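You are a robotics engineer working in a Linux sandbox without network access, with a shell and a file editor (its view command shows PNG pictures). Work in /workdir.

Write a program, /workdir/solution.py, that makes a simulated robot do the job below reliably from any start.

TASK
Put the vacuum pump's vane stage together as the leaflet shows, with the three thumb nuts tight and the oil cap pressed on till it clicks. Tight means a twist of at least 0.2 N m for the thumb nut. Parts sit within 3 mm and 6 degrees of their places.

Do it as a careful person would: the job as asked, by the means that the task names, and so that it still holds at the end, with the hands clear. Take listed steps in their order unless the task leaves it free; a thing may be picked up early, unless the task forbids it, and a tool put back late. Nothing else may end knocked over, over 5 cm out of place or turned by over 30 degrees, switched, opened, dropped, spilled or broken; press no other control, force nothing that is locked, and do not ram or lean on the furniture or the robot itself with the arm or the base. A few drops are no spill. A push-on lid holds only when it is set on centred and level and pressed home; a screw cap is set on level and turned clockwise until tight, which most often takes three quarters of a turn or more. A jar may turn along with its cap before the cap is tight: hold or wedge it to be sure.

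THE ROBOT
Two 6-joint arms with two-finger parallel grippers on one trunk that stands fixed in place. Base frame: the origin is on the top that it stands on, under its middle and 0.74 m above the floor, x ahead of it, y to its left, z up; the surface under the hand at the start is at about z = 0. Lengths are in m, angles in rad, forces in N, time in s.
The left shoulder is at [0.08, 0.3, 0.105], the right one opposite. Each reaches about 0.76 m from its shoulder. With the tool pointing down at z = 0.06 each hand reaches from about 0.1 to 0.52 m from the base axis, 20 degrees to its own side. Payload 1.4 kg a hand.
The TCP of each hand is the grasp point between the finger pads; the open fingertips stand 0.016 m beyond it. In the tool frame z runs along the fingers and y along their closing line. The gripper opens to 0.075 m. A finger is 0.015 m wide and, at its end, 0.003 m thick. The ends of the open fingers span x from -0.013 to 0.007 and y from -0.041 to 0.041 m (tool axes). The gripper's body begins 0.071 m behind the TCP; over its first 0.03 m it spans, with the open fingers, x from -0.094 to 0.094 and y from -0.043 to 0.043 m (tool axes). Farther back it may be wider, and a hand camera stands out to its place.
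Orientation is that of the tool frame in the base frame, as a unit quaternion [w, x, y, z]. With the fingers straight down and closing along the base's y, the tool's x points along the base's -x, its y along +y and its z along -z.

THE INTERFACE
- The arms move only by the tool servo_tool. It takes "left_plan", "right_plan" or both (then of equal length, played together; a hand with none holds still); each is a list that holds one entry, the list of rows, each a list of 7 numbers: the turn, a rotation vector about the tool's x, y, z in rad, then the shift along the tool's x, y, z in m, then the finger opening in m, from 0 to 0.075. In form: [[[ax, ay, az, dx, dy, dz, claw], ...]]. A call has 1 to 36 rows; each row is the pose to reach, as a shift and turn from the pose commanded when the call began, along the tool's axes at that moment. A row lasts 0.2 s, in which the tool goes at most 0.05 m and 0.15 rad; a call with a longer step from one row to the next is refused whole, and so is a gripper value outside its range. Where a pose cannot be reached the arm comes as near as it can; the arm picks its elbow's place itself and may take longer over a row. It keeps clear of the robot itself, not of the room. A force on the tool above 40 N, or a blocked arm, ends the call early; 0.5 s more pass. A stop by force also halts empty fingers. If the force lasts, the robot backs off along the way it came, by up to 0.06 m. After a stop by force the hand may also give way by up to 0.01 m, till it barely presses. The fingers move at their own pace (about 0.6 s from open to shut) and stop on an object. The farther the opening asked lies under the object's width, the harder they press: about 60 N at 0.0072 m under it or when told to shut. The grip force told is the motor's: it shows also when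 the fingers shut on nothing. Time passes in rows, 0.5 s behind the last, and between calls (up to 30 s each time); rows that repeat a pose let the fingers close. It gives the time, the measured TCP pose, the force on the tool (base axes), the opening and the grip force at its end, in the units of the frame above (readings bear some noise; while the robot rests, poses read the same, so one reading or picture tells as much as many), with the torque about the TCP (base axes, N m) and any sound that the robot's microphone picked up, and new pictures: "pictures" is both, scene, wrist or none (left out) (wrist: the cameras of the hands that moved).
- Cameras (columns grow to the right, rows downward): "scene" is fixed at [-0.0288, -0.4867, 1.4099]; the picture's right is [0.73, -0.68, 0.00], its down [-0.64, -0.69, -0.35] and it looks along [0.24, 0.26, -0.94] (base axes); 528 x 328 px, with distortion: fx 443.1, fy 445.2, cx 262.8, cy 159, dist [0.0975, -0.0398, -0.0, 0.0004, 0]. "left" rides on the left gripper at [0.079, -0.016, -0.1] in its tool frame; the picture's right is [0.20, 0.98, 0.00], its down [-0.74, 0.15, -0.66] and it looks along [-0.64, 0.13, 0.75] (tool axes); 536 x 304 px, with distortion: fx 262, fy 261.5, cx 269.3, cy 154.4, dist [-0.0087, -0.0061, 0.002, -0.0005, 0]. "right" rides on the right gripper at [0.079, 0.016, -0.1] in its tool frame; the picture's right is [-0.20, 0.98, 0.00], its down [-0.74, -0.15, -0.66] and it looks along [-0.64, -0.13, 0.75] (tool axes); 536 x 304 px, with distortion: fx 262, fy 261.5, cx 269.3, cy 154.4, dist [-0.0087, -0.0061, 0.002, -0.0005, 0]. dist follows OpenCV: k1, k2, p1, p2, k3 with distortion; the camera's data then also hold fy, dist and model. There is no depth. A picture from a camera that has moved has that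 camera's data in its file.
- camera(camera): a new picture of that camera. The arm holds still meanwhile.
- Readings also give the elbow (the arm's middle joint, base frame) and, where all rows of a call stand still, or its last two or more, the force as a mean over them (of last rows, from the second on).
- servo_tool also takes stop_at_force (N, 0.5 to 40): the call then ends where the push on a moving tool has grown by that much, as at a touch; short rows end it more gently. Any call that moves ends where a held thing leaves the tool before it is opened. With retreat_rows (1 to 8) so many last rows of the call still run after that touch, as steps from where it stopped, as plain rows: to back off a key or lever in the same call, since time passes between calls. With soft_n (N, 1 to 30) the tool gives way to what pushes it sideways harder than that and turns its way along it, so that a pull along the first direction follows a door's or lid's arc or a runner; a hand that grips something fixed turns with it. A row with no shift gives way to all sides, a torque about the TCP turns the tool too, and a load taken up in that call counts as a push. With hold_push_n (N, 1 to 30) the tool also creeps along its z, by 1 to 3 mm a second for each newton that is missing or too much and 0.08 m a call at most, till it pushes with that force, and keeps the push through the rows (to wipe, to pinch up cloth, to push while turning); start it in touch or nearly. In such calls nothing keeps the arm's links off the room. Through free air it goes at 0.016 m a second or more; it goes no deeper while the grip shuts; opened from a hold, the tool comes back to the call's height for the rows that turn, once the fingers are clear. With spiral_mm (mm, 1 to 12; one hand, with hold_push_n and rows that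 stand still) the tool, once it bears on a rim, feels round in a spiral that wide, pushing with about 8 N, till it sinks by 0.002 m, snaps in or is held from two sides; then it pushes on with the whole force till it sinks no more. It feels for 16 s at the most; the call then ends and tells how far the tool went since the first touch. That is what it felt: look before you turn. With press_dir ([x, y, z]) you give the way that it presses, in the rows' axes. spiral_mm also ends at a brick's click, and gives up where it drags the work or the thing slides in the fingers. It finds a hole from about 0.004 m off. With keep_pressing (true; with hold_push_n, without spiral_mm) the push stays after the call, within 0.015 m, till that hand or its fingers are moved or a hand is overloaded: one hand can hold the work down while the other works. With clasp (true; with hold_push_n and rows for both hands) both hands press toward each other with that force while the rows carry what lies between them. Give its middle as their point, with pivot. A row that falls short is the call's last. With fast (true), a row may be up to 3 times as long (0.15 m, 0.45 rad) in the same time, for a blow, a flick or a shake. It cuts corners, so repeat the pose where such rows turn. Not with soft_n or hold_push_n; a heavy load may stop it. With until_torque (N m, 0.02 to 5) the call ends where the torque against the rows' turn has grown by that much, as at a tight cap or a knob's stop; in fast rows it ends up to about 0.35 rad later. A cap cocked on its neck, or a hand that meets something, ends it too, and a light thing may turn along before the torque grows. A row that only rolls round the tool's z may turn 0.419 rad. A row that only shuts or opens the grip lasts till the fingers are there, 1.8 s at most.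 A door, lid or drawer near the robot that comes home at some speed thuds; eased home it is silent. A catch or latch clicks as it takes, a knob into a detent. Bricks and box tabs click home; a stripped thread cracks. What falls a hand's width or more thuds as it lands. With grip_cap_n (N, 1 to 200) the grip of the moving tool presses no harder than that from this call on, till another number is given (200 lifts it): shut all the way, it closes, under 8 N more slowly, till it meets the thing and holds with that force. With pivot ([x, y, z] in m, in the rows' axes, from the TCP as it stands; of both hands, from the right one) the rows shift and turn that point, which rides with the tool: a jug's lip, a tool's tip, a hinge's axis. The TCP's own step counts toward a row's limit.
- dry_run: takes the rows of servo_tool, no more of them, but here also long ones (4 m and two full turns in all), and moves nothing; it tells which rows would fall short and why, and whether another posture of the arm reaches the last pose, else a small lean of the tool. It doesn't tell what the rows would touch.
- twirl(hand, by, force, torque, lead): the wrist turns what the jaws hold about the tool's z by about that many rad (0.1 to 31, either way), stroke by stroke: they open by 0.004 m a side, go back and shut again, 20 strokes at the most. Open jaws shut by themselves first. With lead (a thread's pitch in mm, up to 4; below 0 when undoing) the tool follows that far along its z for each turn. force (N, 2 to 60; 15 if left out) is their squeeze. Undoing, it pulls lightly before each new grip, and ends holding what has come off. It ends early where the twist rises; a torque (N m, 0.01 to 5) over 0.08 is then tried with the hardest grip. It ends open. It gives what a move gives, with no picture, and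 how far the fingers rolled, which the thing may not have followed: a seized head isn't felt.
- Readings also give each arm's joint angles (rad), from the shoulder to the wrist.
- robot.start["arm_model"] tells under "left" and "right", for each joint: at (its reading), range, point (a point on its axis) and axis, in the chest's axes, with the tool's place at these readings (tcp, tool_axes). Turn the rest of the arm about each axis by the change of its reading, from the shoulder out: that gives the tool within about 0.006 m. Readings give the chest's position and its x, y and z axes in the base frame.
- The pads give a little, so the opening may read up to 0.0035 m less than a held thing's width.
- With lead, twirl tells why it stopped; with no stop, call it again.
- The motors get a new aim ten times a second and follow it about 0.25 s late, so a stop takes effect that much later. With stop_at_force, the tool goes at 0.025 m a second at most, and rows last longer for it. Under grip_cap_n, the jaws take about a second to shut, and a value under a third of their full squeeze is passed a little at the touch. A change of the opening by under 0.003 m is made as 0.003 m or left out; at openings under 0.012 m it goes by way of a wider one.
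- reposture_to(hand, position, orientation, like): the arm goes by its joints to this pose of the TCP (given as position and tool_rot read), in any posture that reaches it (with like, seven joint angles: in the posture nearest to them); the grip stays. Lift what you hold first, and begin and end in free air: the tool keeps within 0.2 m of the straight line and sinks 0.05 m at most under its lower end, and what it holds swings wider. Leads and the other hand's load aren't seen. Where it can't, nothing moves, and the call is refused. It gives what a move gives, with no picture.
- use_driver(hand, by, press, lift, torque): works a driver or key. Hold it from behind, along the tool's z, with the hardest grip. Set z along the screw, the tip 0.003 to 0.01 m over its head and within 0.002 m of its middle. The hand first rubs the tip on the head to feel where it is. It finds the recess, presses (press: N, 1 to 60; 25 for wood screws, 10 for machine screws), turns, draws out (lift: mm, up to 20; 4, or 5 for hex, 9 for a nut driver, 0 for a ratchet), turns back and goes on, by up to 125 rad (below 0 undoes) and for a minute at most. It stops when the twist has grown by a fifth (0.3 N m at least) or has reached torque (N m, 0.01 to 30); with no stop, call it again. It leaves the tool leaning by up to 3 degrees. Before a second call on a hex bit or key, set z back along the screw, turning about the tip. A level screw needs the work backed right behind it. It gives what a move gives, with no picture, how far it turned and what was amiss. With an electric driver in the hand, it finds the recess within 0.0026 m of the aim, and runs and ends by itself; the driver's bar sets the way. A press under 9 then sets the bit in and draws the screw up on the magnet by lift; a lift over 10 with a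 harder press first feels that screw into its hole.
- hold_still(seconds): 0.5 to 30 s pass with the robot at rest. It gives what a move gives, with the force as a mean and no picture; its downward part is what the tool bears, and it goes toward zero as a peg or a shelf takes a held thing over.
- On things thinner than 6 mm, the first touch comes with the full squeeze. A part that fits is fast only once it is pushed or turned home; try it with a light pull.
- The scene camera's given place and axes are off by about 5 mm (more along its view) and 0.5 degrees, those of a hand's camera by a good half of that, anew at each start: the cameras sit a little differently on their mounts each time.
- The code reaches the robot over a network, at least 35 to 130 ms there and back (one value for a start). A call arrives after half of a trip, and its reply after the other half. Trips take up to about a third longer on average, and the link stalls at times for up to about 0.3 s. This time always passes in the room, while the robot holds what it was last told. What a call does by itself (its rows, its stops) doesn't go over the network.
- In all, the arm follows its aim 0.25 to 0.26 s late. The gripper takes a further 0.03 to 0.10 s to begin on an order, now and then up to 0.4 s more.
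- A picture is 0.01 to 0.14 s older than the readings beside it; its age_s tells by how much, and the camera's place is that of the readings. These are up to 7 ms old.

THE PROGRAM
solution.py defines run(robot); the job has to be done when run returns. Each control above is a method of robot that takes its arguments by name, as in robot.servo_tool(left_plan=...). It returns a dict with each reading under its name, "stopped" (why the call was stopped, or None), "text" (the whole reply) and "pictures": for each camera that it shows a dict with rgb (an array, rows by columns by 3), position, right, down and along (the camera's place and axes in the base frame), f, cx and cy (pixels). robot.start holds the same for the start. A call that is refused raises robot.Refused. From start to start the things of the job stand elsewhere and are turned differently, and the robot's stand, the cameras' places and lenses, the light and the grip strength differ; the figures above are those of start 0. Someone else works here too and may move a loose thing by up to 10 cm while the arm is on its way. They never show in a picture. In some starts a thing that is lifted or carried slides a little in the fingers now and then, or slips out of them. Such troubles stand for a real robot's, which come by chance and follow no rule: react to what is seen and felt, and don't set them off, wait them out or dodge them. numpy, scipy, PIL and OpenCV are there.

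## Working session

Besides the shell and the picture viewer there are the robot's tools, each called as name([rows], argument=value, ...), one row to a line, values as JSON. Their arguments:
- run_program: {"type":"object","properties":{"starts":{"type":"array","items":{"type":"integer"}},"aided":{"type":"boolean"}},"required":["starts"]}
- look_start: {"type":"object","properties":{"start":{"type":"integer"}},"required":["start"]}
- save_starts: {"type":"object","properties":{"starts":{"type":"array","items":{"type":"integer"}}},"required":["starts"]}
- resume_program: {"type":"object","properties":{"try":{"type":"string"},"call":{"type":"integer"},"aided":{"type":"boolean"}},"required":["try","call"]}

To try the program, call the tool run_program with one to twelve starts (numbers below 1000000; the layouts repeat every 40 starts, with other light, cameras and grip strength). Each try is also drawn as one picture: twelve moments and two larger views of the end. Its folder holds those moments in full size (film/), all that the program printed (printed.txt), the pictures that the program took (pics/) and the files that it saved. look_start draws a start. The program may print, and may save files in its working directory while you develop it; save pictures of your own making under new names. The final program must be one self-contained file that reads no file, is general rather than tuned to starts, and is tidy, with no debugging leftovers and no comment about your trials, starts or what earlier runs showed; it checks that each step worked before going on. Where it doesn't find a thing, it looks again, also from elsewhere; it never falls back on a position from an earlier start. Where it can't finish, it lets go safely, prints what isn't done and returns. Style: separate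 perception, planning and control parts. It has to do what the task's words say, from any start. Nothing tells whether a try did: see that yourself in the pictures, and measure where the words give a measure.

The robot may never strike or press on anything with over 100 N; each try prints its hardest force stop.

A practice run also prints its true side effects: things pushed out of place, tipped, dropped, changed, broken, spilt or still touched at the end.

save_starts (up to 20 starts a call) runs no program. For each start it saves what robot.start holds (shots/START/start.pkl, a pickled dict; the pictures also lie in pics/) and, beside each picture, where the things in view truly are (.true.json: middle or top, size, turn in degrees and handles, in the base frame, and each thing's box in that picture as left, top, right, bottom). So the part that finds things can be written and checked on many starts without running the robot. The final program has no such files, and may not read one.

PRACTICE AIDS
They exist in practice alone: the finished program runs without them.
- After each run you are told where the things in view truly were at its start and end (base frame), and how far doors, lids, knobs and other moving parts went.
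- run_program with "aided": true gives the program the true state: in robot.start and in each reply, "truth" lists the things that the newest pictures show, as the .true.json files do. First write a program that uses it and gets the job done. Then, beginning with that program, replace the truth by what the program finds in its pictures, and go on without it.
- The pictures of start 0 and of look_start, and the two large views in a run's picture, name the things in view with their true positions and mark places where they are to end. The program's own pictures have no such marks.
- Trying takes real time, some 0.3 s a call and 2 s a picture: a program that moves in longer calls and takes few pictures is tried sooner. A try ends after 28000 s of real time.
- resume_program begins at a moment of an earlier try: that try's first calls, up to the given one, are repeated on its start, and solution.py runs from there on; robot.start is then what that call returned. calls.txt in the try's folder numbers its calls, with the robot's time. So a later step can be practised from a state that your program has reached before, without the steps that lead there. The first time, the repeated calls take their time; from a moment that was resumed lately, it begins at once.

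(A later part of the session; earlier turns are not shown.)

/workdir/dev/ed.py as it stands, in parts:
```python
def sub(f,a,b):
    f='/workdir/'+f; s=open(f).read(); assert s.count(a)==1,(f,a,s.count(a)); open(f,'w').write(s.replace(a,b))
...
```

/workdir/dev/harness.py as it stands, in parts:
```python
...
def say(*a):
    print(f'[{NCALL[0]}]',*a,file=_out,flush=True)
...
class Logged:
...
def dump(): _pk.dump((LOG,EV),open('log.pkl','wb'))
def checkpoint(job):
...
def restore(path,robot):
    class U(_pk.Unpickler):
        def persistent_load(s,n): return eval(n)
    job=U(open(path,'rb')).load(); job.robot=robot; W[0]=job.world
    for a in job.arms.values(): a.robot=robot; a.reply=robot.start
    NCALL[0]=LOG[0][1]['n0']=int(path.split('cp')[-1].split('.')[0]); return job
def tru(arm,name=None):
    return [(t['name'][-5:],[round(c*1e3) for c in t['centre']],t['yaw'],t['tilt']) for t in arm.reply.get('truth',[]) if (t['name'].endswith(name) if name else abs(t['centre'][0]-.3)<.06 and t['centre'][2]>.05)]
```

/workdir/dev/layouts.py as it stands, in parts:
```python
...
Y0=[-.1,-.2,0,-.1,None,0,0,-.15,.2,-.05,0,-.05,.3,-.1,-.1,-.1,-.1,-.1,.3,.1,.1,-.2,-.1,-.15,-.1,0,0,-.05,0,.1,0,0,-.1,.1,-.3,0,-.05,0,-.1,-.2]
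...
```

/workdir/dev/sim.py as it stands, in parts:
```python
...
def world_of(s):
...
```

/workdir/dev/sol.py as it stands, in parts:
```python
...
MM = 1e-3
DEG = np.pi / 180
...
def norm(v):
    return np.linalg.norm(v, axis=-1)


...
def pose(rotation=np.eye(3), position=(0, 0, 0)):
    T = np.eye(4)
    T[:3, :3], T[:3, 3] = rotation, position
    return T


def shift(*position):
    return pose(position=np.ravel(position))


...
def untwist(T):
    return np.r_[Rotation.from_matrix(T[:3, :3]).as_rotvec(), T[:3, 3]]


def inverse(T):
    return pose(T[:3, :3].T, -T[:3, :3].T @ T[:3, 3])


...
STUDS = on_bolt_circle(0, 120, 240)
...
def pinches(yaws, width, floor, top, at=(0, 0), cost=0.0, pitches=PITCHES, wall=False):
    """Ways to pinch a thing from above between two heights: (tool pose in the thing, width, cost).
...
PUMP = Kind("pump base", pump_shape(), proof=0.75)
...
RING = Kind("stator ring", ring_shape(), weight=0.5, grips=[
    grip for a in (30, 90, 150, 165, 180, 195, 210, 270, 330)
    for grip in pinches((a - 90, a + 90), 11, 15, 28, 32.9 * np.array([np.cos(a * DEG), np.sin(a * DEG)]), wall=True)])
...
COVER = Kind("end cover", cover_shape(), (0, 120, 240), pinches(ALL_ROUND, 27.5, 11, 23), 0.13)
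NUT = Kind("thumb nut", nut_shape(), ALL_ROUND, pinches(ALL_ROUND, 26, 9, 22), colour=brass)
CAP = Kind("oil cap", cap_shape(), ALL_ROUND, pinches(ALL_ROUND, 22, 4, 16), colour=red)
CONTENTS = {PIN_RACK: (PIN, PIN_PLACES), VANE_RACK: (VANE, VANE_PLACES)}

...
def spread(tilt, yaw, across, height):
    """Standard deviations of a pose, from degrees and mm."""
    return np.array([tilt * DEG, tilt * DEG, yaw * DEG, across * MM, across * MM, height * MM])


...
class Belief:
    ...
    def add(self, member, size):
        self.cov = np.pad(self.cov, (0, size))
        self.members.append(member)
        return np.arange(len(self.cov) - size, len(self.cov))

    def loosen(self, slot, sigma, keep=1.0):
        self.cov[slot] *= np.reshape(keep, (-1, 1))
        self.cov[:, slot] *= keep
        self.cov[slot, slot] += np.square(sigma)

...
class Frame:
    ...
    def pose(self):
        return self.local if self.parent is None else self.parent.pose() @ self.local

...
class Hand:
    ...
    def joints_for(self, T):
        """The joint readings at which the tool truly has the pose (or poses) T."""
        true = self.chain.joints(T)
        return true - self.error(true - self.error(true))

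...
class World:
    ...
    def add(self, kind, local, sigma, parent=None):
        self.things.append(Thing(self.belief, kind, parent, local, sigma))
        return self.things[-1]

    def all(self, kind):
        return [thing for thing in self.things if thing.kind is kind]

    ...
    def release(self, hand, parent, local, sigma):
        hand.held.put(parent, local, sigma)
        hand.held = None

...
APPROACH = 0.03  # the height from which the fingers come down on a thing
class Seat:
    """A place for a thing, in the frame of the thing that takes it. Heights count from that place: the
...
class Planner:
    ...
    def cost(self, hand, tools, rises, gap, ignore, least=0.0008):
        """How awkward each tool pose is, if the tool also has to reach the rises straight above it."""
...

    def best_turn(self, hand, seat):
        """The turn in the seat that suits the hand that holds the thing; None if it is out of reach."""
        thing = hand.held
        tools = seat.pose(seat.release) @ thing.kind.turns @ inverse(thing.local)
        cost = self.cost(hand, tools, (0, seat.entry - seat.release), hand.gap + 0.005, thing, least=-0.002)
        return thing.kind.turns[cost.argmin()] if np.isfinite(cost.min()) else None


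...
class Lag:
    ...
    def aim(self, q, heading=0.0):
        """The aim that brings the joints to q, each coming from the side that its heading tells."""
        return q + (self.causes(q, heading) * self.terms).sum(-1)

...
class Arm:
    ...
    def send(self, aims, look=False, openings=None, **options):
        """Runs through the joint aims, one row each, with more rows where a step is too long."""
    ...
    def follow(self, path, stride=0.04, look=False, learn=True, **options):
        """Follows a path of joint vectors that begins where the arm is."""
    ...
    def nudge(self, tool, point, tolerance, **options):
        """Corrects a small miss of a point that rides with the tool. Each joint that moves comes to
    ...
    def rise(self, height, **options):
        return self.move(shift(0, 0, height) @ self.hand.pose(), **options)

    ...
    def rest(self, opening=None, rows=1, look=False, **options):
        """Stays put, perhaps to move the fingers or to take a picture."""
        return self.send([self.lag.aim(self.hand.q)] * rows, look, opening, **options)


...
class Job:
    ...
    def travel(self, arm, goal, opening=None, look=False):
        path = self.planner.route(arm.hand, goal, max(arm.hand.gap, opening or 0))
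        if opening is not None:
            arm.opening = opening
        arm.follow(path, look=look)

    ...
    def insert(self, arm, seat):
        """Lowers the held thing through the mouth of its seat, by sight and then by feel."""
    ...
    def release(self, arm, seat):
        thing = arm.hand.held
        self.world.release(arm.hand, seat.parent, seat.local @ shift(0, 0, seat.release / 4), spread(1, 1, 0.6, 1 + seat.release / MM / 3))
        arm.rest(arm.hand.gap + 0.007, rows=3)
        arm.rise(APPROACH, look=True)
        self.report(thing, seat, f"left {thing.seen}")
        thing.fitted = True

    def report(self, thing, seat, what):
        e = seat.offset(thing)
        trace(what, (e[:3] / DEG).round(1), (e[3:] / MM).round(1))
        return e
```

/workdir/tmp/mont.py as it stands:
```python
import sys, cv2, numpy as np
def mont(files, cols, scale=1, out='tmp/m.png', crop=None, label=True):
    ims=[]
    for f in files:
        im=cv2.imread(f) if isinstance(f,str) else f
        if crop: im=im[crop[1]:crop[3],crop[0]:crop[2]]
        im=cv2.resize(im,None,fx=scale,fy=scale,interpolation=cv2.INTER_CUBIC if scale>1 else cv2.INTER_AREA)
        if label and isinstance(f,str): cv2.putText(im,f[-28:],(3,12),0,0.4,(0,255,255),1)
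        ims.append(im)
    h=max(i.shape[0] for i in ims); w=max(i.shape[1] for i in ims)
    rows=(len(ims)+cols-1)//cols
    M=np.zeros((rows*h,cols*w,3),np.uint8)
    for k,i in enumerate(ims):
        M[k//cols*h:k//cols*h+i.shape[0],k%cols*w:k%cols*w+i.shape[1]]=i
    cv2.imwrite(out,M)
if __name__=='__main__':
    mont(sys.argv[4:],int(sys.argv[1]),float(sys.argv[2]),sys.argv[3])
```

```bash
cd /workdir && cat src/70_job.py dev/e1.py dev/e5.py dev/harness.py dev/ed.py dev/sm dev/tr build.py
```

```text
# ======================================================================================
# The job
# ======================================================================================

NEEDED = {PUMP: 1, LEAFLET: 1, RING: 1, COVER: 1, VANE_RACK: 1, PIN_RACK: 1, ROTOR: 1, NUT: 3, CAP: 1}


class Job:
    def __init__(self, robot):
        self.robot, self.world = robot, World()
        self.planner = Planner(self.world)
        self.lookout = Lookout(self.world, self.planner)
        self.arms = {name: Arm(robot, self.world, hand) for name, hand in self.world.hands.items()}

    # ---- getting about

    def travel(self, arm, goal, opening=None, look=False):
        path = self.planner.route(arm.hand, goal, max(arm.hand.gap, opening or 0))
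        if opening is not None:
            arm.opening = opening
        arm.follow(path, look=look)

    def use(self, hand):
        """The arm of a hand, once the other arm is out of its way."""
        for arm in self.arms.values():
            if arm.hand is not hand and not is_parked(arm.hand):
                self.travel(arm, PARKED)
        return self.arms[hand.name]

    # ---- finding things

    def survey(self):
        for arm in self.arms.values():
            arm.follow(between([arm.hand.q, self.planner.raised(arm.hand, arm.hand.q, 0.1), PARKED]), look=True)
        self.search()

    def missing(self):
        return [kind for kind, count in NEEDED.items() if len(self.world.all(kind)) < count]

    def search(self, near=None):
        """Looks the table over, view by view, till all things are found."""
        unseen = {kind: 1.0 for kind in self.missing()}
        for view in range(26):
            kinds = [kind for kind in self.missing() if kind is not LEAFLET or view < 8 and near is None]
            if not kinds:
                return
            likely = self.lookout.expectation(near)
            hand, posture = self.lookout.next_view(kinds, [likely * unseen[kind] for kind in kinds])
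            self.travel(self.use(hand), posture, 0.0, look=True)
            for kind, shown in zip(kinds, self.lookout.coverage(hand, hand.q[None], kinds)):
                unseen[kind] = unseen[kind] * (1 - 0.8 * shown[0])
                while kind in self.missing() and self.world.discover(hand, kind):
                    pass
        raise Trouble("found no " + ", no ".join(kind.name for kind in kinds))

    def inspect(self, arm, thing, unlike=(), distance=0.2):
        """Takes a good look at a thing. Tells whether it is there; None if that doesn't show."""
        point = apply(thing.pose(), thing.shape.middle[None])[0]
        tool = self.planner.viewpoint(arm.hand, point, distance + 0.6 * thing.shape.radius, unlike)
        if tool is None:
            return None
        self.travel(arm, arm.hand.joints_for(tool), 0.075, look=True)
        return thing.seen

    def get_bearings(self, arm, thing, q):
        """Looks at a thing from a safe distance till the hand knows its way to a posture close to it."""
        hand, eyes = arm.hand, []
        while len(eyes) < 3 and hand.doubt(q, thing) > 4.5 * MM:
            trace("doubt", thing.name, hand.doubt(q, thing) / MM)
            self.inspect(arm, thing, eyes, 0.2 if eyes else 0.23)
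            eyes.append(hand.camera.pose()[:3, 3])

    # ---- picking up

    def choose(self, seat, failed):
        """The best of the grips not yet tried that the robot lets the arm take: (arm, thing, grip index)."""
        things = [thing for thing in self.world.all(seat.kind) if not thing.fitted]
        for thing, hand, k in self.planner.grips(things, seat)[:60]:
            if (thing, hand, k) not in failed:
                tool = thing.pose() @ thing.kind.grips[k]
                way_down = hand.joints_for(np.array([shift(0, 0, z) @ tool for z in (APPROACH, 0.015, 0)]))
                if self.planner.elbow_room(hand, way_down, 0.03).min() > 0.04 or self.use(hand).can_follow(
                        np.r_[self.planner.route(hand, way_down[0], 0.03), way_down]):
                    return self.use(hand), thing, k
                failed.add((thing, hand, k))
        raise Trouble("there is no way to grip it")

    def reach_for(self, seat, failed):
        """Brings open fingers over a thing for the seat, following it if it has been moved."""
        for _ in range(8):
            arm, thing, k = self.choose(seat, failed)
            hand, before, grip = arm.hand, thing.pose(), thing.kind.grips[k]
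            trace("grip", thing.name, hand.name, "yaw", round(yaw_of(before @ grip @ DOWN) / DEG), "pitch", round(np.arcsin(-grip[2, 0]) / DEG), thing.kind.widths[k])
            over_seat = hand.joints_for(seat.pose(seat.entry) @ thing.kind.turns @ grip)
            self.get_bearings(arm, seat.parent, over_seat[ease(over_seat).argmax()])
            self.get_bearings(arm, thing, hand.joints_for(before @ grip))
            if norm(thing.pose()[:3, 3] - before[:3, 3]) > 0.008:
                continue
            self.travel(arm, hand.joints_for(shift(0, 0, APPROACH) @ thing.pose() @ grip),
                        min(thing.kind.widths[k] + 0.016, 0.075), look=True)
            if not thing.seen and not self.inspect(arm, thing):
                self.world.things.remove(thing)
                self.search(before[:3, 3])
            elif norm(thing.pose()[:3, 3] - before[:3, 3]) < 0.008 and norm(hand.pose()[:3, 3] - before[:3, 3]) < 0.1:
                return arm, thing, k
        raise Trouble("it is not where it seemed to be")

    def pick(self, seat, failed):
        arm, thing, k = self.reach_for(seat, failed)
        hand, grip, width = arm.hand, thing.kind.grips[k], thing.kind.widths[k]
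        failed.add((thing, hand, k))
        for _ in range(6):
            tool = thing.pose() @ grip
            arm.nudge(tool, tool[:3, 3], spread(1.5, 1.5, 1, 1), look=True)
            miss = untwist(inverse(hand.pose()) @ thing.pose() @ grip)
            trace("at grip", miss[:3] / DEG, miss[3:] / MM)
            if norm(miss[3:]) < 1.6 * MM:
                break
        if norm(miss[3:]) > 4 * MM:
            raise Trouble("the fingers do not get to it")
        arm.rest(0.0, rows=4)
        trace("gap", hand.gap / MM, width / MM)
        if abs(hand.gap + MM - width) > 3 * MM:
            raise Trouble("the fingers missed it")
        self.world.grasp(hand, thing, grip)
        arm.rise(APPROACH, look=True)
        trace("in hand", (untwist(thing.local @ grip) / np.repeat([DEG, MM], 3)))
        return arm, thing

    # ---- putting in

    def carry(self, arm, seat, height, fine=False, **options):
        """Moves the held thing straight to a height over its seat. Returns how it lies to the seat."""
        thing, goal = arm.hand.held, seat.pose(height)
        if thing.kind.round:
            goal = goal @ spin(Z, yaw_of(inverse(goal) @ thing.pose()))
        if fine:
            turn = min(1.5, 0.035 / thing.shape.radius)
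            arm.nudge(goal @ inverse(thing.local), thing.pose()[:3, 3], spread(turn, turn, 0.7, 1.5), look=True)
        else:
            arm.move(goal @ inverse(thing.local), look=True, **options)
        return self.report(thing, seat, f"at {height / MM:.0f}")

    def present(self, arm, seat):
        hand = arm.hand
        turn = self.planner.best_turn(hand, seat)
        if turn is None:
            raise Trouble("its place is out of reach")
        seat.local = seat.local @ turn
        self.travel(arm, hand.joints_for(seat.pose(seat.entry) @ inverse(hand.held.local)), look=True)
        self.report(hand.held, seat, "presented")

    def line_up(self, arm, seat):
        """Brings the held thing just over the mouth of its seat."""
        offset = seat.offset(arm.hand.held)
        for _ in range(5):
            if offset[5] < seat.mouth + MM:
                arm.rise(seat.mouth + 0.006 - offset[5])
            offset = self.carry(arm, seat, seat.mouth + (0.004 if norm(offset[3:5]) < 0.006 else 0.01), fine=True)
            if norm(offset[3:5]) < 0.8 * MM and abs(offset[2]) * arm.hand.held.shape.radius < 0.6 * MM:
                return

    def insert(self, arm, seat):
        """Lowers the held thing through the mouth of its seat, by sight and then by feel."""
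        thing = arm.hand.held
        for _ in range(4):
            self.line_up(arm, seat)
            offset = self.carry(arm, seat, max(seat.mouth - 0.007, seat.release - 0.002), learn=False)
            if offset[5] > seat.mouth - 0.004:
                arm.feel_in(8, 0.004)
                offset = self.report(thing, seat, "spiral")
            if offset[5] < seat.mouth - 0.004:
                break
            self.world.touch(thing, seat.pose(seat.mouth)[2, 3])
        else:
            raise Trouble("it does not go in")
        if offset[5] > seat.release + 0.003:
            offset = self.carry(arm, seat, seat.release, learn=False)
        if seat.push or offset[5] > seat.release + 0.003:
            arm.press(seat.push or 12)
            offset = self.report(thing, seat, "pressed")
        if offset[5] > seat.release + 0.004:
            raise Trouble("it sticks on the way in")

    def release(self, arm, seat):
        thing = arm.hand.held
        self.world.release(arm.hand, seat.parent, seat.local @ shift(0, 0, seat.release / 4), spread(1, 1, 0.6, 1 + seat.release / MM / 3))
        arm.rest(arm.hand.gap + 0.007, rows=3)
        arm.rise(APPROACH, look=True)
        self.report(thing, seat, f"left {thing.seen}")
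        thing.fitted = True

    def report(self, thing, seat, what):
        e = seat.offset(thing)
        trace(what, (e[:3] / DEG).round(1), (e[3:] / MM).round(1))
        return e
def ins(job,seat):
    arm,thing=job.pick(seat,set()); job.present(arm,seat); job.insert(arm,seat); job.release(arm,seat); say(tru(arm,thing.name))
    checkpoint(job); dump(); return thing
def run(robot):
    robot=Logged(robot); job=Job(robot); w=W[0]=job.world
    try:
        job.survey(); checkpoint(job); pump=w.all(PUMP)[0]
        for x,y in DOWELS: ins(job,Seat(PIN,pump,shift(x*MM,y*MM,-.012),12,0,20))
        rotor=ins(job,Seat(ROTOR,pump,shift(-.003,0,0),24.5,0))
        ins(job,Seat(RING,pump,np.eye(4),51,14))
        for k in range(4): ins(job,Seat(VANE,rotor,spin(Z,k*np.pi/2)@shift(.0185,0,0),28,13))
        ins(job,Seat(COVER,pump,shift(0,0,.028),23,0))
    except Exception: say(_tb.format_exc()); print(_tb.format_exc()[-150:])
    dump()
def run(robot):
    robot=Logged(robot); job=restore('/workdir/runs/020_start0/cp175.pkl',robot); w=job.world
    try:
        pump=w.all(PUMP)[0]; x,y=STUDS[2]; seat=Seat(NUT,pump,shift(x*MM,y*MM,.0365),14.5)
        NUT.costs[:]=np.where(abs(NUT.grips[:,2,0])<.01,0,50)
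        arm,thing=job.pick(seat,set()); job.present(arm,seat); job.line_up(arm,seat); say(tru(arm,'nut'))
        job.carry(arm,seat,seat.mouth-.007,learn=False); say(tru(arm,'nut')); checkpoint(job)
        arm.feel_in(8,.003); job.report(thing,seat,'spiral'); say(tru(arm,'nut')); checkpoint(job)
        for k in range(5):
            r=robot.twirl(hand=arm.name,by=6.3,force=20,torque=.4,lead=1.25); arm.take(r); arm.command=None; say(r['text'].split('\n')[:3])
            r=robot.camera(camera=arm.name); arm.reply=r; say(tru(arm,'nut'))
    except Exception: say(_tb.format_exc()); print(_tb.format_exc()[-150:])
    dump()
import pickle as _pk, time as _time, traceback as _tb
np.set_printoptions(precision=2,suppress=True,linewidth=200)
LOG=[]; EV=[]; _out=open('trace.txt','w'); NCALL=[0]
def say(*a):
    print(f'[{NCALL[0]}]',*a,file=_out,flush=True)
def trace(what,*a):
    if what=='sight':
        hand,thing,fit,T,cov=a
        if fit is not None:
            d=untwist(inverse(T)@fit.T)
            say(f'     see {thing.name[:9]:9s} sup {fit.support:.2f} len {fit.length:4.0f} chi {fit.surprise(T,cov):5.1f}',np.r_[d[:3]/DEG,d[3:]/MM].round(1))
            EV.append(dict(ev='sight',n=NCALL[0],hand=hand.name,name=thing.name,prior=T,fit=fit.T,info=fit.information,support=fit.support,length=fit.length,q=hand.q,gap=hand.gap,load=hand.held.kind.weight if hand.held else 0,
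                held=thing.parent is hand,idx=thing.slot[0],blockers=[(getattr(next((k for k in KINDS_() if k.shape is s),None),'name',None),P) for s,P in W[0].blockers(hand,thing)]))
    elif what=='follow':
        arm,start,marks,aims,learn=a
        EV.append(dict(ev='follow',n=NCALL[0],hand=arm.name,start=start,marks=marks,aims=aims,end=arm.hand.q,load=arm.hand.held.kind.weight if arm.hand.held else 0,learn=learn))
    else: say(what,*a)
def KINDS_(): return [v for v in globals().values() if isinstance(v,Kind)]
W=[None]
class Logged:
    def __init__(s,robot): s.robot=robot; s.start=robot.start; s.Refused=robot.Refused; LOG.append(('start',{'n0':0},robot.start))
    def __getattr__(s,name):
        def call(**k):
            t=_time.time()
            try: r=getattr(s.robot,name)(**k)
            except s.robot.Refused as e:
                LOG.append((name,k,str(e))); NCALL[0]+=1; say('REFUSED',name,e); raise
            LOG.append((name,k,r)); NCALL[0]+=1
            if name=='dry_run': say('  dry',r['text'][:130]); NCALL[0]-=0; return r
            h=k.get('hand') or ('left' if 'left_plan' in k else 'right')
            known=('stopped','text','time_s','pictures','truth','chest position','chest axes')
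            extra={a:b for a,b in r.items() if a not in known and not a.startswith(('left_','right_')) and 'joints allow' not in a}
            say(f"  {name} {h} rows {len(k.get(h+'_plan',[[]])[0])} t {r.get('time_s')} gap {r.get(h+'_finger_gap')} F {r.get(h+'_ft_force')} M {r.get(h+'_ft_torque')}",r.get('stopped') or '',extra or '')
            return r
        return call
def dump(): _pk.dump((LOG,EV),open('log.pkl','wb'))
def checkpoint(job):
    arms=list(job.arms.values()); keep=[(a.robot,a.reply) for a in arms]; r=job.robot
    for a in arms: a.robot=None; a.reply=None
    job.robot=None; pic=job.world.picture; job.world.picture=None
    class P(_pk.Pickler):
        def persistent_id(s,o):
            for n,v in globals().items():
                if isinstance(v,Kind) and (o is v or o is v.shape): return n+('' if o is v else '.shape')
                if isinstance(v,type) and o is v: return n
    P(open(f'cp{NCALL[0]}.pkl','wb')).dump(job)
    for a,(x,y) in zip(arms,keep): a.robot=x; a.reply=y
    job.robot=r; job.world.picture=pic; say('CHECKPOINT')
def restore(path,robot):
    class U(_pk.Unpickler):
        def persistent_load(s,n): return eval(n)
    job=U(open(path,'rb')).load(); job.robot=robot; W[0]=job.world
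    for a in job.arms.values(): a.robot=robot; a.reply=robot.start
    NCALL[0]=LOG[0][1]['n0']=int(path.split('cp')[-1].split('.')[0]); return job
def tru(arm,name=None):
    return [(t['name'][-5:],[round(c*1e3) for c in t['centre']],t['yaw'],t['tilt']) for t in arm.reply.get('truth',[]) if (t['name'].endswith(name) if name else abs(t['centre'][0]-.3)<.06 and t['centre'][2]>.05)]
def sub(f,a,b):
    f='/workdir/'+f; s=open(f).read(); assert s.count(a)==1,(f,a,s.count(a)); open(f,'w').write(s.replace(a,b))
def span(f,a,b,new):
    f='/workdir/'+f; s=open(f).read(); i=s.index(a); j=s.index(b,i) if b else len(s); open(f,'w').write(s[:i]+new+s[j:])
G,S,K,P,W,L,C,J=['src/'+n+'.py' for n in ('10_geometry','20_shapes','25_kinds','30_perception','35_world','50_planning','60_control','70_job')]
#!/bin/bash
# compact per-part summary
COLS=130 /workdir/dev/tr $1 ${2:-0} ${3:-99999} | grep -v -e CHECK -e doubt -e "found" -e "^  " -e "dry every" | sed -E 's/\[[0-9]+\] at (grip|[0-9]+) \[[^]]*\]/\1/; s/servo_tool.*M \[[^]]*\]/ST/; s/stopped in row [0-9]+ \((left|right) hand\)://' | cut -c1-100 | awk '{printf "%s; ", $0} /left (True|False|None)/{print ""}' | sed 's/  */ /g; s/\[ /[/g; s/\. /./g' | cut -c1-${W:-700}
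#!/bin/bash
# usage: tr run[:start] [from] [to] [v|m]
r=${1%%:*}; s=${1#*:}; [ "$s" = "$1" ] && s='*'
f=$(ls -d /workdir/runs/$(printf %03d $r)_start$s | head -1)/trace.txt
awk -F'[][]' -v a=${2:-0} -v b=${3:-99999} '/^\[[0-9]+\]/{n=$2} n>=a&&n<=b' $f | if [ "$4" = v ]; then cat; elif [ "$4" = m ]; then grep -v "     see "; else grep -v -e "     see " -e "servo_tool.*\]  $" -e reposture; fi | cut -c1-${COLS:-200}
import glob,sys
src=[open(f).read().rstrip()+'\n' for f in sorted(glob.glob('/workdir/src/*.py'))]
code='\n\n'.join(src)
open('/workdir/dev/sol.py','w').write(code)
if len(sys.argv)>1:
    if sys.argv[1]=='clean': open('/workdir/solution.py','w').write(code)
    else: open('/workdir/solution.py','w').write(code+'\n\n'+''.join(open('/workdir/dev/'+f+'.py').read()+'\n' for f in ['harness']+sys.argv[1:] if f!='dev'))
```

```bash
cd /workdir && COLS=420 dev/tr 21 0 9999 m | tail -32; ls runs/021_start0 runs/021_start0/film; cat dev/view.py
```

```text
[184] at 19 [ 0.3 -0.2  0. ] [ 1.4  0.8 17.7]
[185]   servo_tool right rows 5 t 421.3 gap 0.0248 F [-0.3, 0.6, -0.9] M [0.01, 0.0, 0.0]  
[185] at 19 [ 0.2 -0.2 -0. ] [ 0.3  0.2 17.9]
[185] [('b nut', [445, -273, 11], 52.0, 0), ('b nut', [276, -140, 117], 48.0, 2), ('b nut', [164, -349, 11], 84.0, 0)]
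[186]   servo_tool right rows 5 t 423.1 gap 0.0246 F [-0.9, 0.0, -1.3] M [-0.02, 0.0, -0.02]  
[186] at 8 [0.  0.6 0. ] [-0.2  0.5  9.2]
[186] [('b nut', [445, -273, 11], 52.0, 0), ('b nut', [277, -141, 108], 49.0, 1), ('b nut', [164, -349, 11], 84.0, 0)]
[186] CHECKPOINT
[187]   servo_tool right rows 2 t 441.1 gap 0.0248 F [1.0, -1.8, 9.8] M [-0.09, 0.19, 0.06]  {'the right tool went since the first touch': [-0.0001, 0.0001, -0.0004]}
[187] spiral [-0.2  1.  -0. ] [-0.   0.3  7.2]
[187] [('b nut', [445, -273, 11], 52.0, 0), ('b nut', [276, -141, 107], 51.0, 0), ('b nut', [164, -349, 11], 84.0, 0)]
[187] CHECKPOINT
[188]   twirl right rows 0 t 479.4 gap 0.039 F [-0.2, -0.1, -0.5] M [-0.02, -0.07, 0.03]  {'fingers rolled': 6.301, 'strokes': 4}
[188] ['time_s: 479.4', 'left_position: [0.2253, 0.4709, 0.2496]', 'left_tool_rot: [0.204, -0.38, 0.898, 0.088]']
[189]   camera right rows 0 t None gap None F None M None  {'taken': ''}
[189] [('b nut', [445, -273, 11], 52.0, 0), ('b nut', [276, -141, 106], 68.0, 0), ('b nut', [164, -349, 11], 84.0, 0)]
[190]   twirl right rows 0 t 510.9 gap 0.039 F [-1.4, -1.9, -1.2] M [0.02, -0.01, 0.01]  {'fingers rolled': 6.301, 'strokes': 4}
[190] ['time_s: 510.9', 'left_position: [0.2254, 0.471, 0.2496]', 'left_tool_rot: [0.204, -0.38, 0.898, 0.088]']
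[191]   camera right rows 0 t None gap None F None M None  {'taken': ''}
[191] [('b nut', [445, -273, 11], 52.0, 0), ('b nut', [276, -141, 104], 74.0, 0), ('b nut', [164, -349, 11], 84.0, 0)]
[192]   twirl right rows 0 t 532.1 gap 0.039 F [1.4, 1.7, 1.5] M [-0.02, -0.05, 0.02]  {'fingers rolled': 6.283, 'strokes': 3}
[192] ['time_s: 532.1', 'left_position: [0.2254, 0.471, 0.2496]', 'left_tool_rot: [0.204, -0.38, 0.898, 0.088]']
[193]   camera right rows 0 t None gap None F None M None  {'taken': ''}
[193] [('b nut', [445, -273, 11], 52.0, 0), ('b nut', [276, -141, 103], 79.0, 0), ('b nut', [164, -349, 11], 84.0, 0)]
[194]   twirl right rows 0 t 577.8 gap 0.0744 F [1.8, -1.3, 2.9] M [-0.03, -0.04, 0.01]  {'fingers rolled': 6.283, 'strokes': 3}
[194] ['time_s: 577.8', 'left_position: [0.2255, 0.4711, 0.2496]', 'left_tool_rot: [0.204, -0.38, 0.898, 0.088]']
[195]   camera right rows 0 t None gap None F None M None  {'taken': ''}
[195] [('b nut', [445, -273, 11], 52.0, 0), ('b nut', [276, -141, 102], 81.0, 0), ('b nut', [164, -349, 11], 84.0, 0)]
[196]   twirl right rows 0 t 627.2 gap 0.0744 F [0.1, -1.6, 2.8] M [0.03, -0.12, -0.01]  {'fingers rolled': 6.301, 'strokes': 3}
[196] ['time_s: 627.2', 'left_position: [0.2254, 0.4711, 0.2495]', 'left_tool_rot: [0.204, -0.38, 0.898, 0.088]']
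[197]   camera right rows 0 t None gap None F None M None  {'taken': ''}
[197] [('b nut', [445, -273, 11], 52.0, 0), ('b nut', [276, -141, 101], 81.0, 0), ('b nut', [164, -349, 11], 84.0, 0)]
runs/021_start0:
calls.txt
cp186.pkl
cp187.pkl
film
film.png
log.pkl
pics
printed.txt
solution.py
trace.txt

runs/021_start0/film:
00_0s.png
01_27s.png
02_53s.png
03_79s.png
04_106s.png
05_144s.png
06_179s.png
07_231s.png
08_288s.png
09_357s.png
10_479s.png
11_627s.png
import sys,pickle; sys.path.insert(0,'/workdir/dev'); sys.path.insert(0,'/workdir/tmp')
from sol import *
import sol
from mont import mont
KIND={v.name:v for v in vars(sol).values() if isinstance(v,Kind)}
def load(run):
    import glob
    r,_,st=str(run).partition(':')
    return pickle.load(open(glob.glob(f'/workdir/runs/{int(r):03d}_start{st or "*"}/log.pkl')[0],'rb'))
def picof(LOG,n):
    off=getattr(LOG,'off',0); P=LOG[n][2]['pictures']; h=[k for k in P if k!='scene'][0]; return P[h],h
def blockers(e):
    return [((KIND[n].shape if n else finger_shape(e['gap'],-.0164 if e['hand']=='left' else .0164)),P) for n,P in e['blockers']]
def show(LOG,EV,n,s=1.5,w=800,h=456,at=None,marks=True,n0=0,gamma=.8):
    p,hand=picof(LOG,n-n0); pic=Picture(p,48); c=np.array([268,152.])
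    E=[e for e in EV if e['ev']=='sight' and e['n']==n]
    if at is not None:
        c=pic.project(apply(inverse(Hand(Belief(),hand).camera.local),np.array([[0,0,at]])))[0]
    M=np.array([[-s,0,w/2+c[0]*s],[0,-s,h/2+c[1]*s]],float)
    im=cv2.warpAffine((255*(p['rgb'][:,:,::-1]/255.)**gamma).astype(np.uint8),M,(w,h),flags=cv2.INTER_LANCZOS4)
    for e in E if marks else []:
        o=Outline(pic,KIND[e['name']].shape,e['fit'],blockers(e))
        col=(0,0,255) if e['support']<.45 else (0,255,255) if e['held'] else (0,200,0)
        for u in o.at(e['fit'])[0]@M[:,:2].T+M[:,2]: cv2.circle(im,(int(u[0]*4),int(u[1]*4)),3,col,-1,cv2.LINE_AA,2)
    cv2.putText(im,str(n),(4,16),0,.55,(255,0,255),2); return im
if __name__=='__main__':
    import argparse
    a=argparse.ArgumentParser(); a.add_argument('run'); a.add_argument('ns',nargs='+',type=int); a.add_argument('-s',type=float,default=1.2); a.add_argument('-z',type=float); a.add_argument('-c',type=int,default=3); a.add_argument('-n',action='store_true'); a.add_argument('-W',type=int); a.add_argument('-H',type=int)
    a=a.parse_args(); LOG,EV=load(a.run); n0=LOG[0][1].get('n0',0)
    w,h=(int(536*a.s),int(304*a.s)) if a.z is None else (a.W or 520,a.H or 420)
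    mont([show(LOG,EV,n,a.s,w,h,None if a.z is None else a.z*MM,not a.n,n0) for n in a.ns],a.c,1,'/workdir/tmp/a.png')
```

```bash
cd /workdir && cat dev/layouts.py dev/sim.py; ls shots | head -50; ls tmp; cat tmp/feas.py
```

```text
import json,numpy as np
Y0=[-.1,-.2,0,-.1,None,0,0,-.15,.2,-.05,0,-.05,.3,-.1,-.1,-.1,-.1,-.1,.3,.1,.1,-.2,-.1,-.15,-.1,0,0,-.05,0,.1,0,0,-.1,.1,-.3,0,-.05,0,-.1,-.2]
def layout(s):
    T={}
    for c in('scene','left','right'):
        for t in json.load(open(f'/workdir/shots/{s%40}/pics/000_{c}.true.json'))['things']: T[(t['name'],tuple(t['centre']))]=t
    return list(T.values())
import sys; sys.path.insert(0,'/workdir/dev')
from sol import *
import layouts
np.set_printoptions(precision=2,suppress=True,linewidth=200)
KN={'slotted rotor':ROTOR,'stator ring':RING,'end cover':COVER,'thumb nut':NUT,'oil cap':CAP}
def world_of(s):
    w=World(); y0=layouts.Y0[s%40]; y0=.3 if y0 is None else y0
    for h in w.hands.values(): h.q=PARKED.copy()
    z=np.zeros(6); w.pump=w.add(PUMP,shift(.3,y0,.052),z)
    r=w.add(PIN_RACK,shift(.38,y0+.31,0),z)
    for p in PIN_PLACES: w.add(PIN,shift(np.array(p)*MM),z,r)
    r=w.add(VANE_RACK,shift(.23,y0-.24,0),z)
    for p in VANE_PLACES: w.add(VANE,shift(np.array(p)*MM),z,r)
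    w.leaflet=shift(5,0,0)
    for t in layouts.layout(s):
        if t['name'] in KN: w.add(KN[t['name']],shift(*t['centre'][:2],0)@spin(Z,(t['yaw']+90)*DEG),z)
        if t['name']=='leaflet': w.leaflet=shift(*t['centre'][:2],0)@spin(Z,(t['yaw']+90)*DEG)
    return w
WEDGE=Hull([[x,y,z] for y in(-.21,.21) for x,z in((-.0965,0),(.0965,0),(.0965,.265))])
0
1
10
11
12
13
14
15
16
17
18
19
2
20
21
22
23
24
25
26
27
28
29
3
30
31
32
33
34
35
36
37
38
39
4
5
6
7
8
9
a.png
a0.png
a1.png
a2.png
a3.png
a4.png
b.png
ba0.py
cal.py
cover.py
d1.pkl
d2.pkl
det.py
det2.py
dry.pkl
dry.py
dry2.py
feas.py
fing.py
fing0.pkl
fing2.py
fr.py
gb.pkl
gb.py
gb2.pkl
gb2.py
gb3.py
kin0.py
lag2.py
lag3.py
lag4.py
lag5.py
lagd.pkl
lagd.py
lagv.py
leaf.py
load.py
mem.py
mont.py
o1.txt
o2.txt
pin.py
t.py
tab.py
import sys; sys.path.insert(0,'/workdir/dev')
from sim import *
for s in map(int,sys.argv[1:]):
    w=world_of(s); pl=Planner(w); P=w.pump; out=[]
    steps=[(PIN,shift(x*MM,y*MM,-.008),0,.008) for x,y in DOWELS]+[(ROTOR,shift(-.003,0,0),0,.0245),(RING,np.eye(4),.014,.051)]+[(VANE,shift(-.003,0,0)@spin(Z,k*np.pi/2)@shift(.0185,0,0),.013,.028) for k in range(4)]+[(COVER,shift(0,0,.028),0,.023)]+[(NUT,shift(x*MM,y*MM,.0365),0,.0145) for x,y in STUDS]+[(CAP,shift(0,0,.028+.0232),0,.008)]
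    for kind,local,rel,mouth in steps:
        c=[t for t in w.all(kind) if not t.fitted]
        if not c: continue
        t=c[0]; cost,h,k=pl.best_grip(t,t.pose(),P.pose()@local,rel,mouth+.012)
        if h is None:
            pc=[pl.pick_costs(h,t,t.pose()).min() for h in w.hands.values()]; qc=[pl.place_costs(h,t,P.pose()@local,rel,mouth+.012).min() for h in w.hands.values()]
            out.append(f'!{t.name}{t.pose()[:2,3]} pick {np.array(pc)} place {np.array(qc)}')
        else:
            sp=hand_spheres(kind.widths[k]+.016); d=(WEDGE.distance(apply(inverse(w.leaflet)@t.pose()@kind.grips[k],sp[:,:3]))-sp[:,3]).min()
            if d<.03: out.append(f'leaf {t.name} {d*1e3:.0f}')
            if cost>3: out.append(f'{t.name[-4:]}:{cost:.1f}')
        t.put(P,local,np.zeros(6)); t.fitted=True
    print(s,P.pose()[1,3],*out,flush=True)
```

```bash
cd /workdir/dev && python - <<'E'
from ed import *
sub(L,'''    def best_turn(self, hand, seat):''','''    def stroke(self, hand, nut, seat):
        """The longest clockwise run of grips on a nut that the hand can sweep through, in the seat's frame."""
        best = []
        for grips in NUT_SWEEPS:
            free = self.cost(hand, seat.pose() @ grips, (0, APPROACH), NUT_OPENING, nut, 0.003) < 2.5
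            runs = np.split(np.arange(len(grips)), np.flatnonzero(~free))
            best = max(best, grips[max(runs, key=len)[1:]], key=lambda run: min(len(run), 30))
        return best[max(0, len(best) - 36) // 2:][:36]

    def best_turn(self, hand, seat):''')
sub(K,'''CONTENTS =''','''NUT_SWEEPS = [np.array([grip[0] for grip in pinches(np.arange(720, 0, -5), 26, 9, 22, pitches=[pitch])])
              for pitch in (15, 25, 5, 35)]
NUT_OPENING = 0.042
CONTENTS =''')
E
cd /workdir && cat > tmp/st.py <<'E'
import sys; sys.path.insert(0,'/workdir/dev')
from sim import *
seen=set()
for s in range(40):
    y0=layouts.Y0[s]
    if y0 in seen: continue
    seen.add(y0)
    w=world_of(s); pl=Planner(w); P=w.pump; z=np.zeros(6)
    w.things=[P]; w.add(RING,np.eye(4),z,P); w.add(COVER,shift(0,0,.028),z,P)
    nuts=[w.add(NUT,shift(x*MM,y*MM,.0365),z,P) for x,y in STUDS]
    out=[]
    for n in nuts:
        seat=Seat(NUT,P,n.local,14.5)
        o=[]
        for h in w.hands.values():
            g=pl.stroke(h,n,seat)
            o.append(f'{len(g)*5}@{np.arcsin(-g[0][2,0])/DEG:.0f}' if len(g) else '-')
        out.append(o)
    print(y0,out)
E
python build.py && python tmp/st.py
```

```text
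-0.1 [['125@35', '180@15'], ['155@35', '180@15'], ['125@35', '180@15']]
-0.2 [['-', '180@15'], ['105@35', '180@15'], ['-', '180@15']]
0 [['150@25', '150@25'], ['180@15', '155@25'], ['155@25', '180@15']]
None [['180@15', '-'], ['180@15', '-'], ['180@15', '-']]
-0.15 [['80@35', '180@15'], ['140@35', '180@15'], ['75@35', '180@15']]
0.2 [['180@15', '-'], ['180@15', '-'], ['180@15', '105@35']]
-0.05 [['145@35', '160@15'], ['165@15', '175@15'], ['145@35', '180@15']]
0.3 [['180@15', '-'], ['180@15', '-'], ['180@15', '-']]
0.1 [['180@15', '125@35'], ['180@15', '125@35'], ['180@15', '155@35']]
-0.3 [['-', '180@15'], ['-', '180@15'], ['-', '180@15']]
```

```bash
cd /workdir && cat > dev/e6.py <<'E'
def run(robot):
    robot=Logged(robot); job=restore('/workdir/runs/021_start0/cp187.pkl',robot); w=job.world
    try:
        pump=w.all(PUMP)[0]; x,y=STUDS[2]; seat=Seat(NUT,pump,shift(x*MM,y*MM,.0365),14.5,7.5)
        arm=job.arms['right']; hand=arm.hand; nut=hand.held
        w.release(hand,pump,seat.local@shift(0,0,.0075),spread(1,.1,.4,1))
        arm.rest(NUT_OPENING,rows=3); arm.rise(APPROACH,look=True); job.report(nut,seat,'left'); say(tru(arm,'nut'))
        grips=job.planner.stroke(hand,nut,seat)
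        job.travel(arm,hand.joints_for(seat.pose(APPROACH)@grips[0]),NUT_OPENING,look=True)
        for k in range(18):
            for _ in range(3):
                tool=seat.pose()@grips[0]
                miss=untwist(inverse(hand.pose())@tool); say('miss',miss[:3]/DEG,miss[3:]/MM)
                if norm(miss[3:])<2.5*MM: break
                arm.nudge(tool,tool[:3,3],spread(1.5,1.5,1,1),look=True)
            arm.rest(0.0,rows=4,grip_cap_n=20)
            arm.follow(np.r_[[hand.q],hand.joints_for(seat.pose()@grips[1:])],learn=False)
            miss=untwist(inverse(seat.pose()@grips[-1])@hand.pose()); say('END',k,miss[:3]/DEG,miss[3:]/MM,arm.reply['right_ft_torque'],arm.reply['right_ft_force'],arm.reply['right_grip_force'])
            arm.rest(NUT_OPENING,rows=3)
            w.belief.loosen(nut.slot,spread(0,0,0,.7))
            arm.follow(np.r_[[hand.q],hand.joints_for(seat.pose()@grips[-2::-1])],look=True)
            job.report(nut,seat,'nut'); say([t for t in tru(arm,'nut') if t[1][2]>50])
            checkpoint(job)
    except Exception: say(_tb.format_exc()); print(_tb.format_exc()[-150:])
    dump()
E
python build.py e6
```

```text
(no output)
```

resume_program(try="runs/021_start0", call=187, aided=true)

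```text
start 0: the program ran to its end; ended at 784 s after 113 calls; force stops 0; side effects: none; picture: runs/022_start0/film.png
truly, at the start (base frame, m): dowel pin middle [0.38, 0.232, 0.021], turned -90.0 degrees; dowel pin middle [0.38, 0.188, 0.021], turned -90.0 degrees; slotted rotor middle [0.307, 0.085, 0.014], turned -87.0 degrees; stator ring middle [0.161, -0.043, 0.014], turned 159.0 degrees; end cover middle [0.434, -0.377, 0.016], turned -132.0 degrees; thumb nut middle [0.445, -0.273, 0.011], turned 52.0 degrees; thumb nut middle [0.501, -0.162, 0.011], turned -115.0 degrees; thumb nut middle [0.164, -0.349, 0.011], turned 84.0 degrees; oil cap middle [0.344, 0.317, 0.008], turned 164.0 degrees; leaflet middle [0.643, -0.269, 0.133], turned -90.0 degrees; oil can middle [0.66, 0.4, 0.093], turned -75.0 degrees
truly, at the end (base frame, m): dowel pin middle [0.323, -0.141, 0.057], turned -3.0 degrees; stator ring middle [0.309, -0.1, 0.066], turned -90.0 degrees; end cover middle [0.309, -0.101, 0.097], turned -90.0 degrees; thumb nut middle [0.445, -0.273, 0.011], turned 52.0 degrees; thumb nut middle [0.276, -0.141, 0.099], turned -11.0 degrees; thumb nut middle [0.164, -0.349, 0.011], turned 84.0 degrees; oil cap middle [0.344, 0.317, 0.008], turned 164.0 degrees; leaflet middle [0.643, -0.269, 0.133], turned -90.0 degrees
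```

```bash
cd /workdir && COLS=220 dev/tr 22 0 9999 | grep -v -e CHECK | cut -c1-170
```

```text
[190] left [-1.6 -0.2  0. ] [-0.3 -0.4  8.5]
[190] [('b nut', [445, -273, 11], 52.0, 0), ('b nut', [276, -141, 107], 51.0, 0), ('b nut', [164, -349, 11], 84.0, 0)]
[191] miss [ 0.59 -0.27 -0.54] [ 6.89 -2.77 28.01]
[193] miss [-0.11 -0.03  0.18] [0.61 1.45 0.11]
[195] END 0 [-0.03  0.04 -0.49] [-0.14 -0.24  0.18] [0.01, 0.09, 0.05] [0.6, -0.1, -0.4] 17.4
[198] nut [-1.5 -0.4  0. ] [-0.1 -0.6  7.5]
[198] [('b nut', [276, -141, 106], -124.0, 0)]
[198] miss [-0.11  0.07 -0.59] [-0.23  0.13  1.32]
[201] END 1 [-0.18 -0.09 -0.51] [-0.44 -0.05 -0.44] [-0.07, 0.03, 0.03] [0.4, -1.3, -0.5] 17.1
[204] nut [-1.5 -0.5 -0. ] [-0.1 -0.6  6.8]
[204] [('b nut', [276, -141, 106], 62.0, 0)]
[204] miss [-0.27  0.1  -0.43] [ 1.27 -0.51  1.4 ]
[207] END 2 [-0.08 -0.23 -0.5 ] [-1.95 -0.2  -0.61] [-0.04, 0.1, 0.02] [0.2, 0.4, 0.6] 17.5
[210] nut [-1.5 -0.5  0. ] [-0.1 -0.6  6.3]
[210] [('b nut', [276, -141, 105], -112.0, 0)]
[210] miss [-0.26 -0.03 -0.34] [-0.25  0.68  1.96]
[213] END 3 [-0.23  0.05 -0.53] [-0.94  0.18 -0.92] [0.01, 0.03, 0.05] [0.4, 0.5, 0.5] 16.7
[216] nut [-1.5 -0.5  0. ] [-0.1 -0.6  5.6]
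[216] [('b nut', [276, -141, 104], 77.0, 0)]
[216] miss [-0.38 -0.02 -0.35] [0.23 0.22 1.32]
[219] END 4 [-0.12  0.09 -0.49] [-0.54  0.11 -0.92] [-0.1, 0.04, 0.0] [0.2, -0.7, 0.4] 17.1
[222] nut [-1.5 -0.5  0. ] [-0.1 -0.6  5. ]
[222] [('b nut', [276, -141, 104], -95.0, 0)]
[222] miss [-0.2  -0.03 -0.4 ] [0.53 0.66 1.73]
[225] END 5 [-0.21  0.11 -0.46] [-0.18  0.17 -1.04] [-0.02, 0.06, 0.04] [-0.8, 0.3, 0.1] 16.9
[228] nut [-1.5 -0.5  0. ] [-0.1 -0.6  4.5]
[228] [('b nut', [276, -141, 103], 90.0, 0)]
[228] miss [-0.4   0.07 -0.41] [0.18 0.1  1.78]
[231] END 6 [-0.17 -0.09 -0.7 ] [-1.08  0.2  -0.79] [-0.1, 0.07, 0.1] [0.1, 0.2, 0.2] 16.8
[234] nut [ 0.5  0.7 -0. ] [-0.3 -0.1  3.7]
[234] [('b nut', [276, -141, 103], -84.0, 0)]
[234] miss [-0.47  0.08 -0.41] [0.46 1.01 1.92]
[237] END 7 [-0.21 -0.09 -0.43] [-0.49  0.37 -1.35] [-0.07, 0.04, 0.01] [0.1, -0.4, 0.2] 16.1
[240] nut [0.9 0.8 0. ] [-0.5  0.3  2.9]
[240] [('b nut', [276, -141, 102], 103.0, 0)]
[240] miss [-0.23  0.1  -0.66] [-0.01  0.15  1.62]
[243] END 8 [-0.4  -0.19 -0.52] [-1.77  0.11 -0.55] [-0.07, 0.04, 0.02] [0.6, 0.3, 0.0] 17.1
[246] nut [1.2 0.9 0. ] [-0.6  0.5  2.1]
[246] [('b nut', [276, -141, 101], -66.0, 0)]
[246] miss [-0.27  0.03 -0.31] [0.46 0.31 1.27]
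[249] END 9 [-0.17 -0.1  -0.75] [-0.7   0.05 -0.47] [-0.01, 0.07, 0.06] [0.6, -1.5, 0.5] 16.2
[252] nut [ 1.3  0.9 -0. ] [-0.6  0.5  1.5]
[252] [('b nut', [276, -141, 101], 119.0, 0)]
[252] miss [-0.13  0.03 -0.2 ] [0.19 0.25 0.68]
[255] END 10 [-0.41 -0.17 -0.61] [-1.14 -0.11  0.16] [-0.07, 0.04, 0.05] [0.7, 0.3, 0.1] 16.2
[258] nut [1.4 0.9 0. ] [-0.7  0.6  0.8]
[258] [('b nut', [276, -141, 100], -55.0, 0)]
[258] miss [-0.36 -0.01 -0.24] [0.64 0.42 1.57]
[261] END 11 [ 0.03 -0.06 -0.68] [-0.79 -0.05 -0.85] [-0.03, 0.06, 0.03] [0.3, 0.0, 0.2] 15.9
[264] nut [1.4 1.  0. ] [-0.7  0.6  0.1]
[264] [('b nut', [276, -141, 100], 131.0, 0)]
[264] miss [-0.13  0.09 -0.39] [-0.3   1.21  0.97]
[267] END 12 [-0.17 -0.27 -1.16] [-1.93 -0.27  0.08] [-0.02, 0.06, 0.12] [0.6, -0.3, -0.7] 18.9
[270] nut [ 1.4  1.  -0. ] [-0.7  0.6 -0.3]
[270] [('b nut', [276, -141, 99], 8.0, 0)]
[270] miss [-0.09  0.14 -0.12] [1.25 1.13 1.15]
[273] END 13 [-0.4  -0.55 -1.49] [-2.18  0.09 -0.38] [-0.05, 0.03, 0.15] [0.0, -1.2, -0.9] 15.5
[276] nut [1.4 1.  0. ] [-0.7  0.5 -0.3]
[276] [('b nut', [276, -141, 99], 1.0, 0)]
[276] miss [-0.21  0.07 -0.43] [-0.03 -0.05  0.59]
[279] END 14 [-0.26 -0.52 -1.25] [-1.85  0.09 -0.12] [0.06, -0.04, 0.14] [0.0, -0.7, 0.5] 16.2
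[282] nut [1.4 1.  0. ] [-0.7  0.5 -0.3]
[282] [('b nut', [276, -141, 99], -3.0, 0)]
[282] miss [-0.23  0.1  -0.23] [ 0.36 -0.1   1.07]
[285] END 15 [-0.34 -0.24 -0.71] [-1.88  0.11 -0.58] [0.07, -0.06, -0.02] [-0.6, -0.2, 0.5] 17.7
[288] nut [1.4 1.  0. ] [-0.7  0.5 -0.2]
[288] [('b nut', [276, -141, 99], -6.0, 0)]
[288] miss [-0.16  0.09 -0.16] [0.99 0.13 0.78]
[291] END 16 [-0.26 -0.26 -0.63] [-1.12 -0.13 -0.73] [0.06, -0.06, 0.01] [0.1, -0.9, 1.0] 17.2
[294] nut [1.4 1.  0. ] [-0.7  0.5 -0.2]
[294] [('b nut', [276, -141, 99], -9.0, 0)]
[294] miss [-0.26  0.11 -0.32] [0.29 0.86 0.6 ]
[297] END 17 [-0.28 -0.11 -0.97] [-0.53  0.01 -0.76] [0.06, -0.08, 0.03] [0.3, -1.4, 0.0] 18.5
[300] nut [1.4 0.9 0. ] [-0.7  0.4 -0.2]
[300] [('b nut', [276, -141, 99], -11.0, 0)]
```

```bash
cd /workdir && cat > dev/e7.py <<'E'
def run(robot):
    robot=Logged(robot); job=restore('/workdir/runs/022_start0/cp270.pkl',robot); w=job.world
    try:
        pump=w.all(PUMP)[0]; x,y=STUDS[2]; seat=Seat(NUT,pump,shift(x*MM,y*MM,.0365),14.5,7.5)
        arm=job.arms['right']; hand=arm.hand; nut=[n for n in w.all(NUT) if n.parent is pump][0]
        grips=job.planner.stroke(hand,nut,seat)
        arm.rest(0.0,rows=4,grip_cap_n=200)
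        for k in range(1,36):
            q=hand.joints_for(seat.pose()@grips[k]); q0=hand.joints_for(seat.pose()@grips[k-1])
            arm.send([arm.lag.aim(q,np.clip((q-q0)/.003,-1,1))]*2,look=k%2==0)
            miss=untwist(inverse(seat.pose()@grips[k])@hand.pose()); say('END',k,miss[:3]/DEG,arm.reply['right_ft_torque'],arm.reply['right_grip_force'],arm.reply['right_finger_gap'],[t[2] for t in tru(arm,'nut') if t[1][2]>50] if k%2==0 else '')
        arm.rest(NUT_OPENING,rows=3); arm.rise(.03,look=True)
    except Exception: say(_tb.format_exc()); print(_tb.format_exc()[-150:])
    dump()
E
python build.py e7
```

```text
(no output)
```

resume_program(try="runs/022_start0", call=270, aided=true)

```text
start 0: the program ran to its end; ended at 734 s after 39 calls; force stops 0; side effects: none; picture: runs/023_start0/film.png
truly, at the start (base frame, m): dowel pin middle [0.38, 0.232, 0.021], turned -90.0 degrees; dowel pin middle [0.38, 0.188, 0.021], turned -90.0 degrees; slotted rotor middle [0.307, 0.085, 0.014], turned -87.0 degrees; stator ring middle [0.161, -0.043, 0.014], turned 159.0 degrees; end cover middle [0.434, -0.377, 0.016], turned -132.0 degrees; thumb nut middle [0.445, -0.273, 0.011], turned 52.0 degrees; thumb nut middle [0.501, -0.162, 0.011], turned -115.0 degrees; thumb nut middle [0.164, -0.349, 0.011], turned 84.0 degrees; oil cap middle [0.344, 0.317, 0.008], turned 164.0 degrees; leaflet middle [0.643, -0.269, 0.133], turned -90.0 degrees; oil can middle [0.66, 0.4, 0.093], turned -75.0 degrees
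truly, at the end (base frame, m): stator ring middle [0.309, -0.1, 0.067], turned -90.0 degrees; end cover middle [0.309, -0.101, 0.097], turned -90.0 degrees; thumb nut middle [0.445, -0.273, 0.011], turned 52.0 degrees; thumb nut middle [0.276, -0.141, 0.099], turned -55.0 degrees; thumb nut middle [0.164, -0.349, 0.011], turned 84.0 degrees; oil cap middle [0.344, 0.317, 0.008], turned 164.0 degrees; leaflet middle [0.643, -0.269, 0.133], turned -90.0 degrees
```

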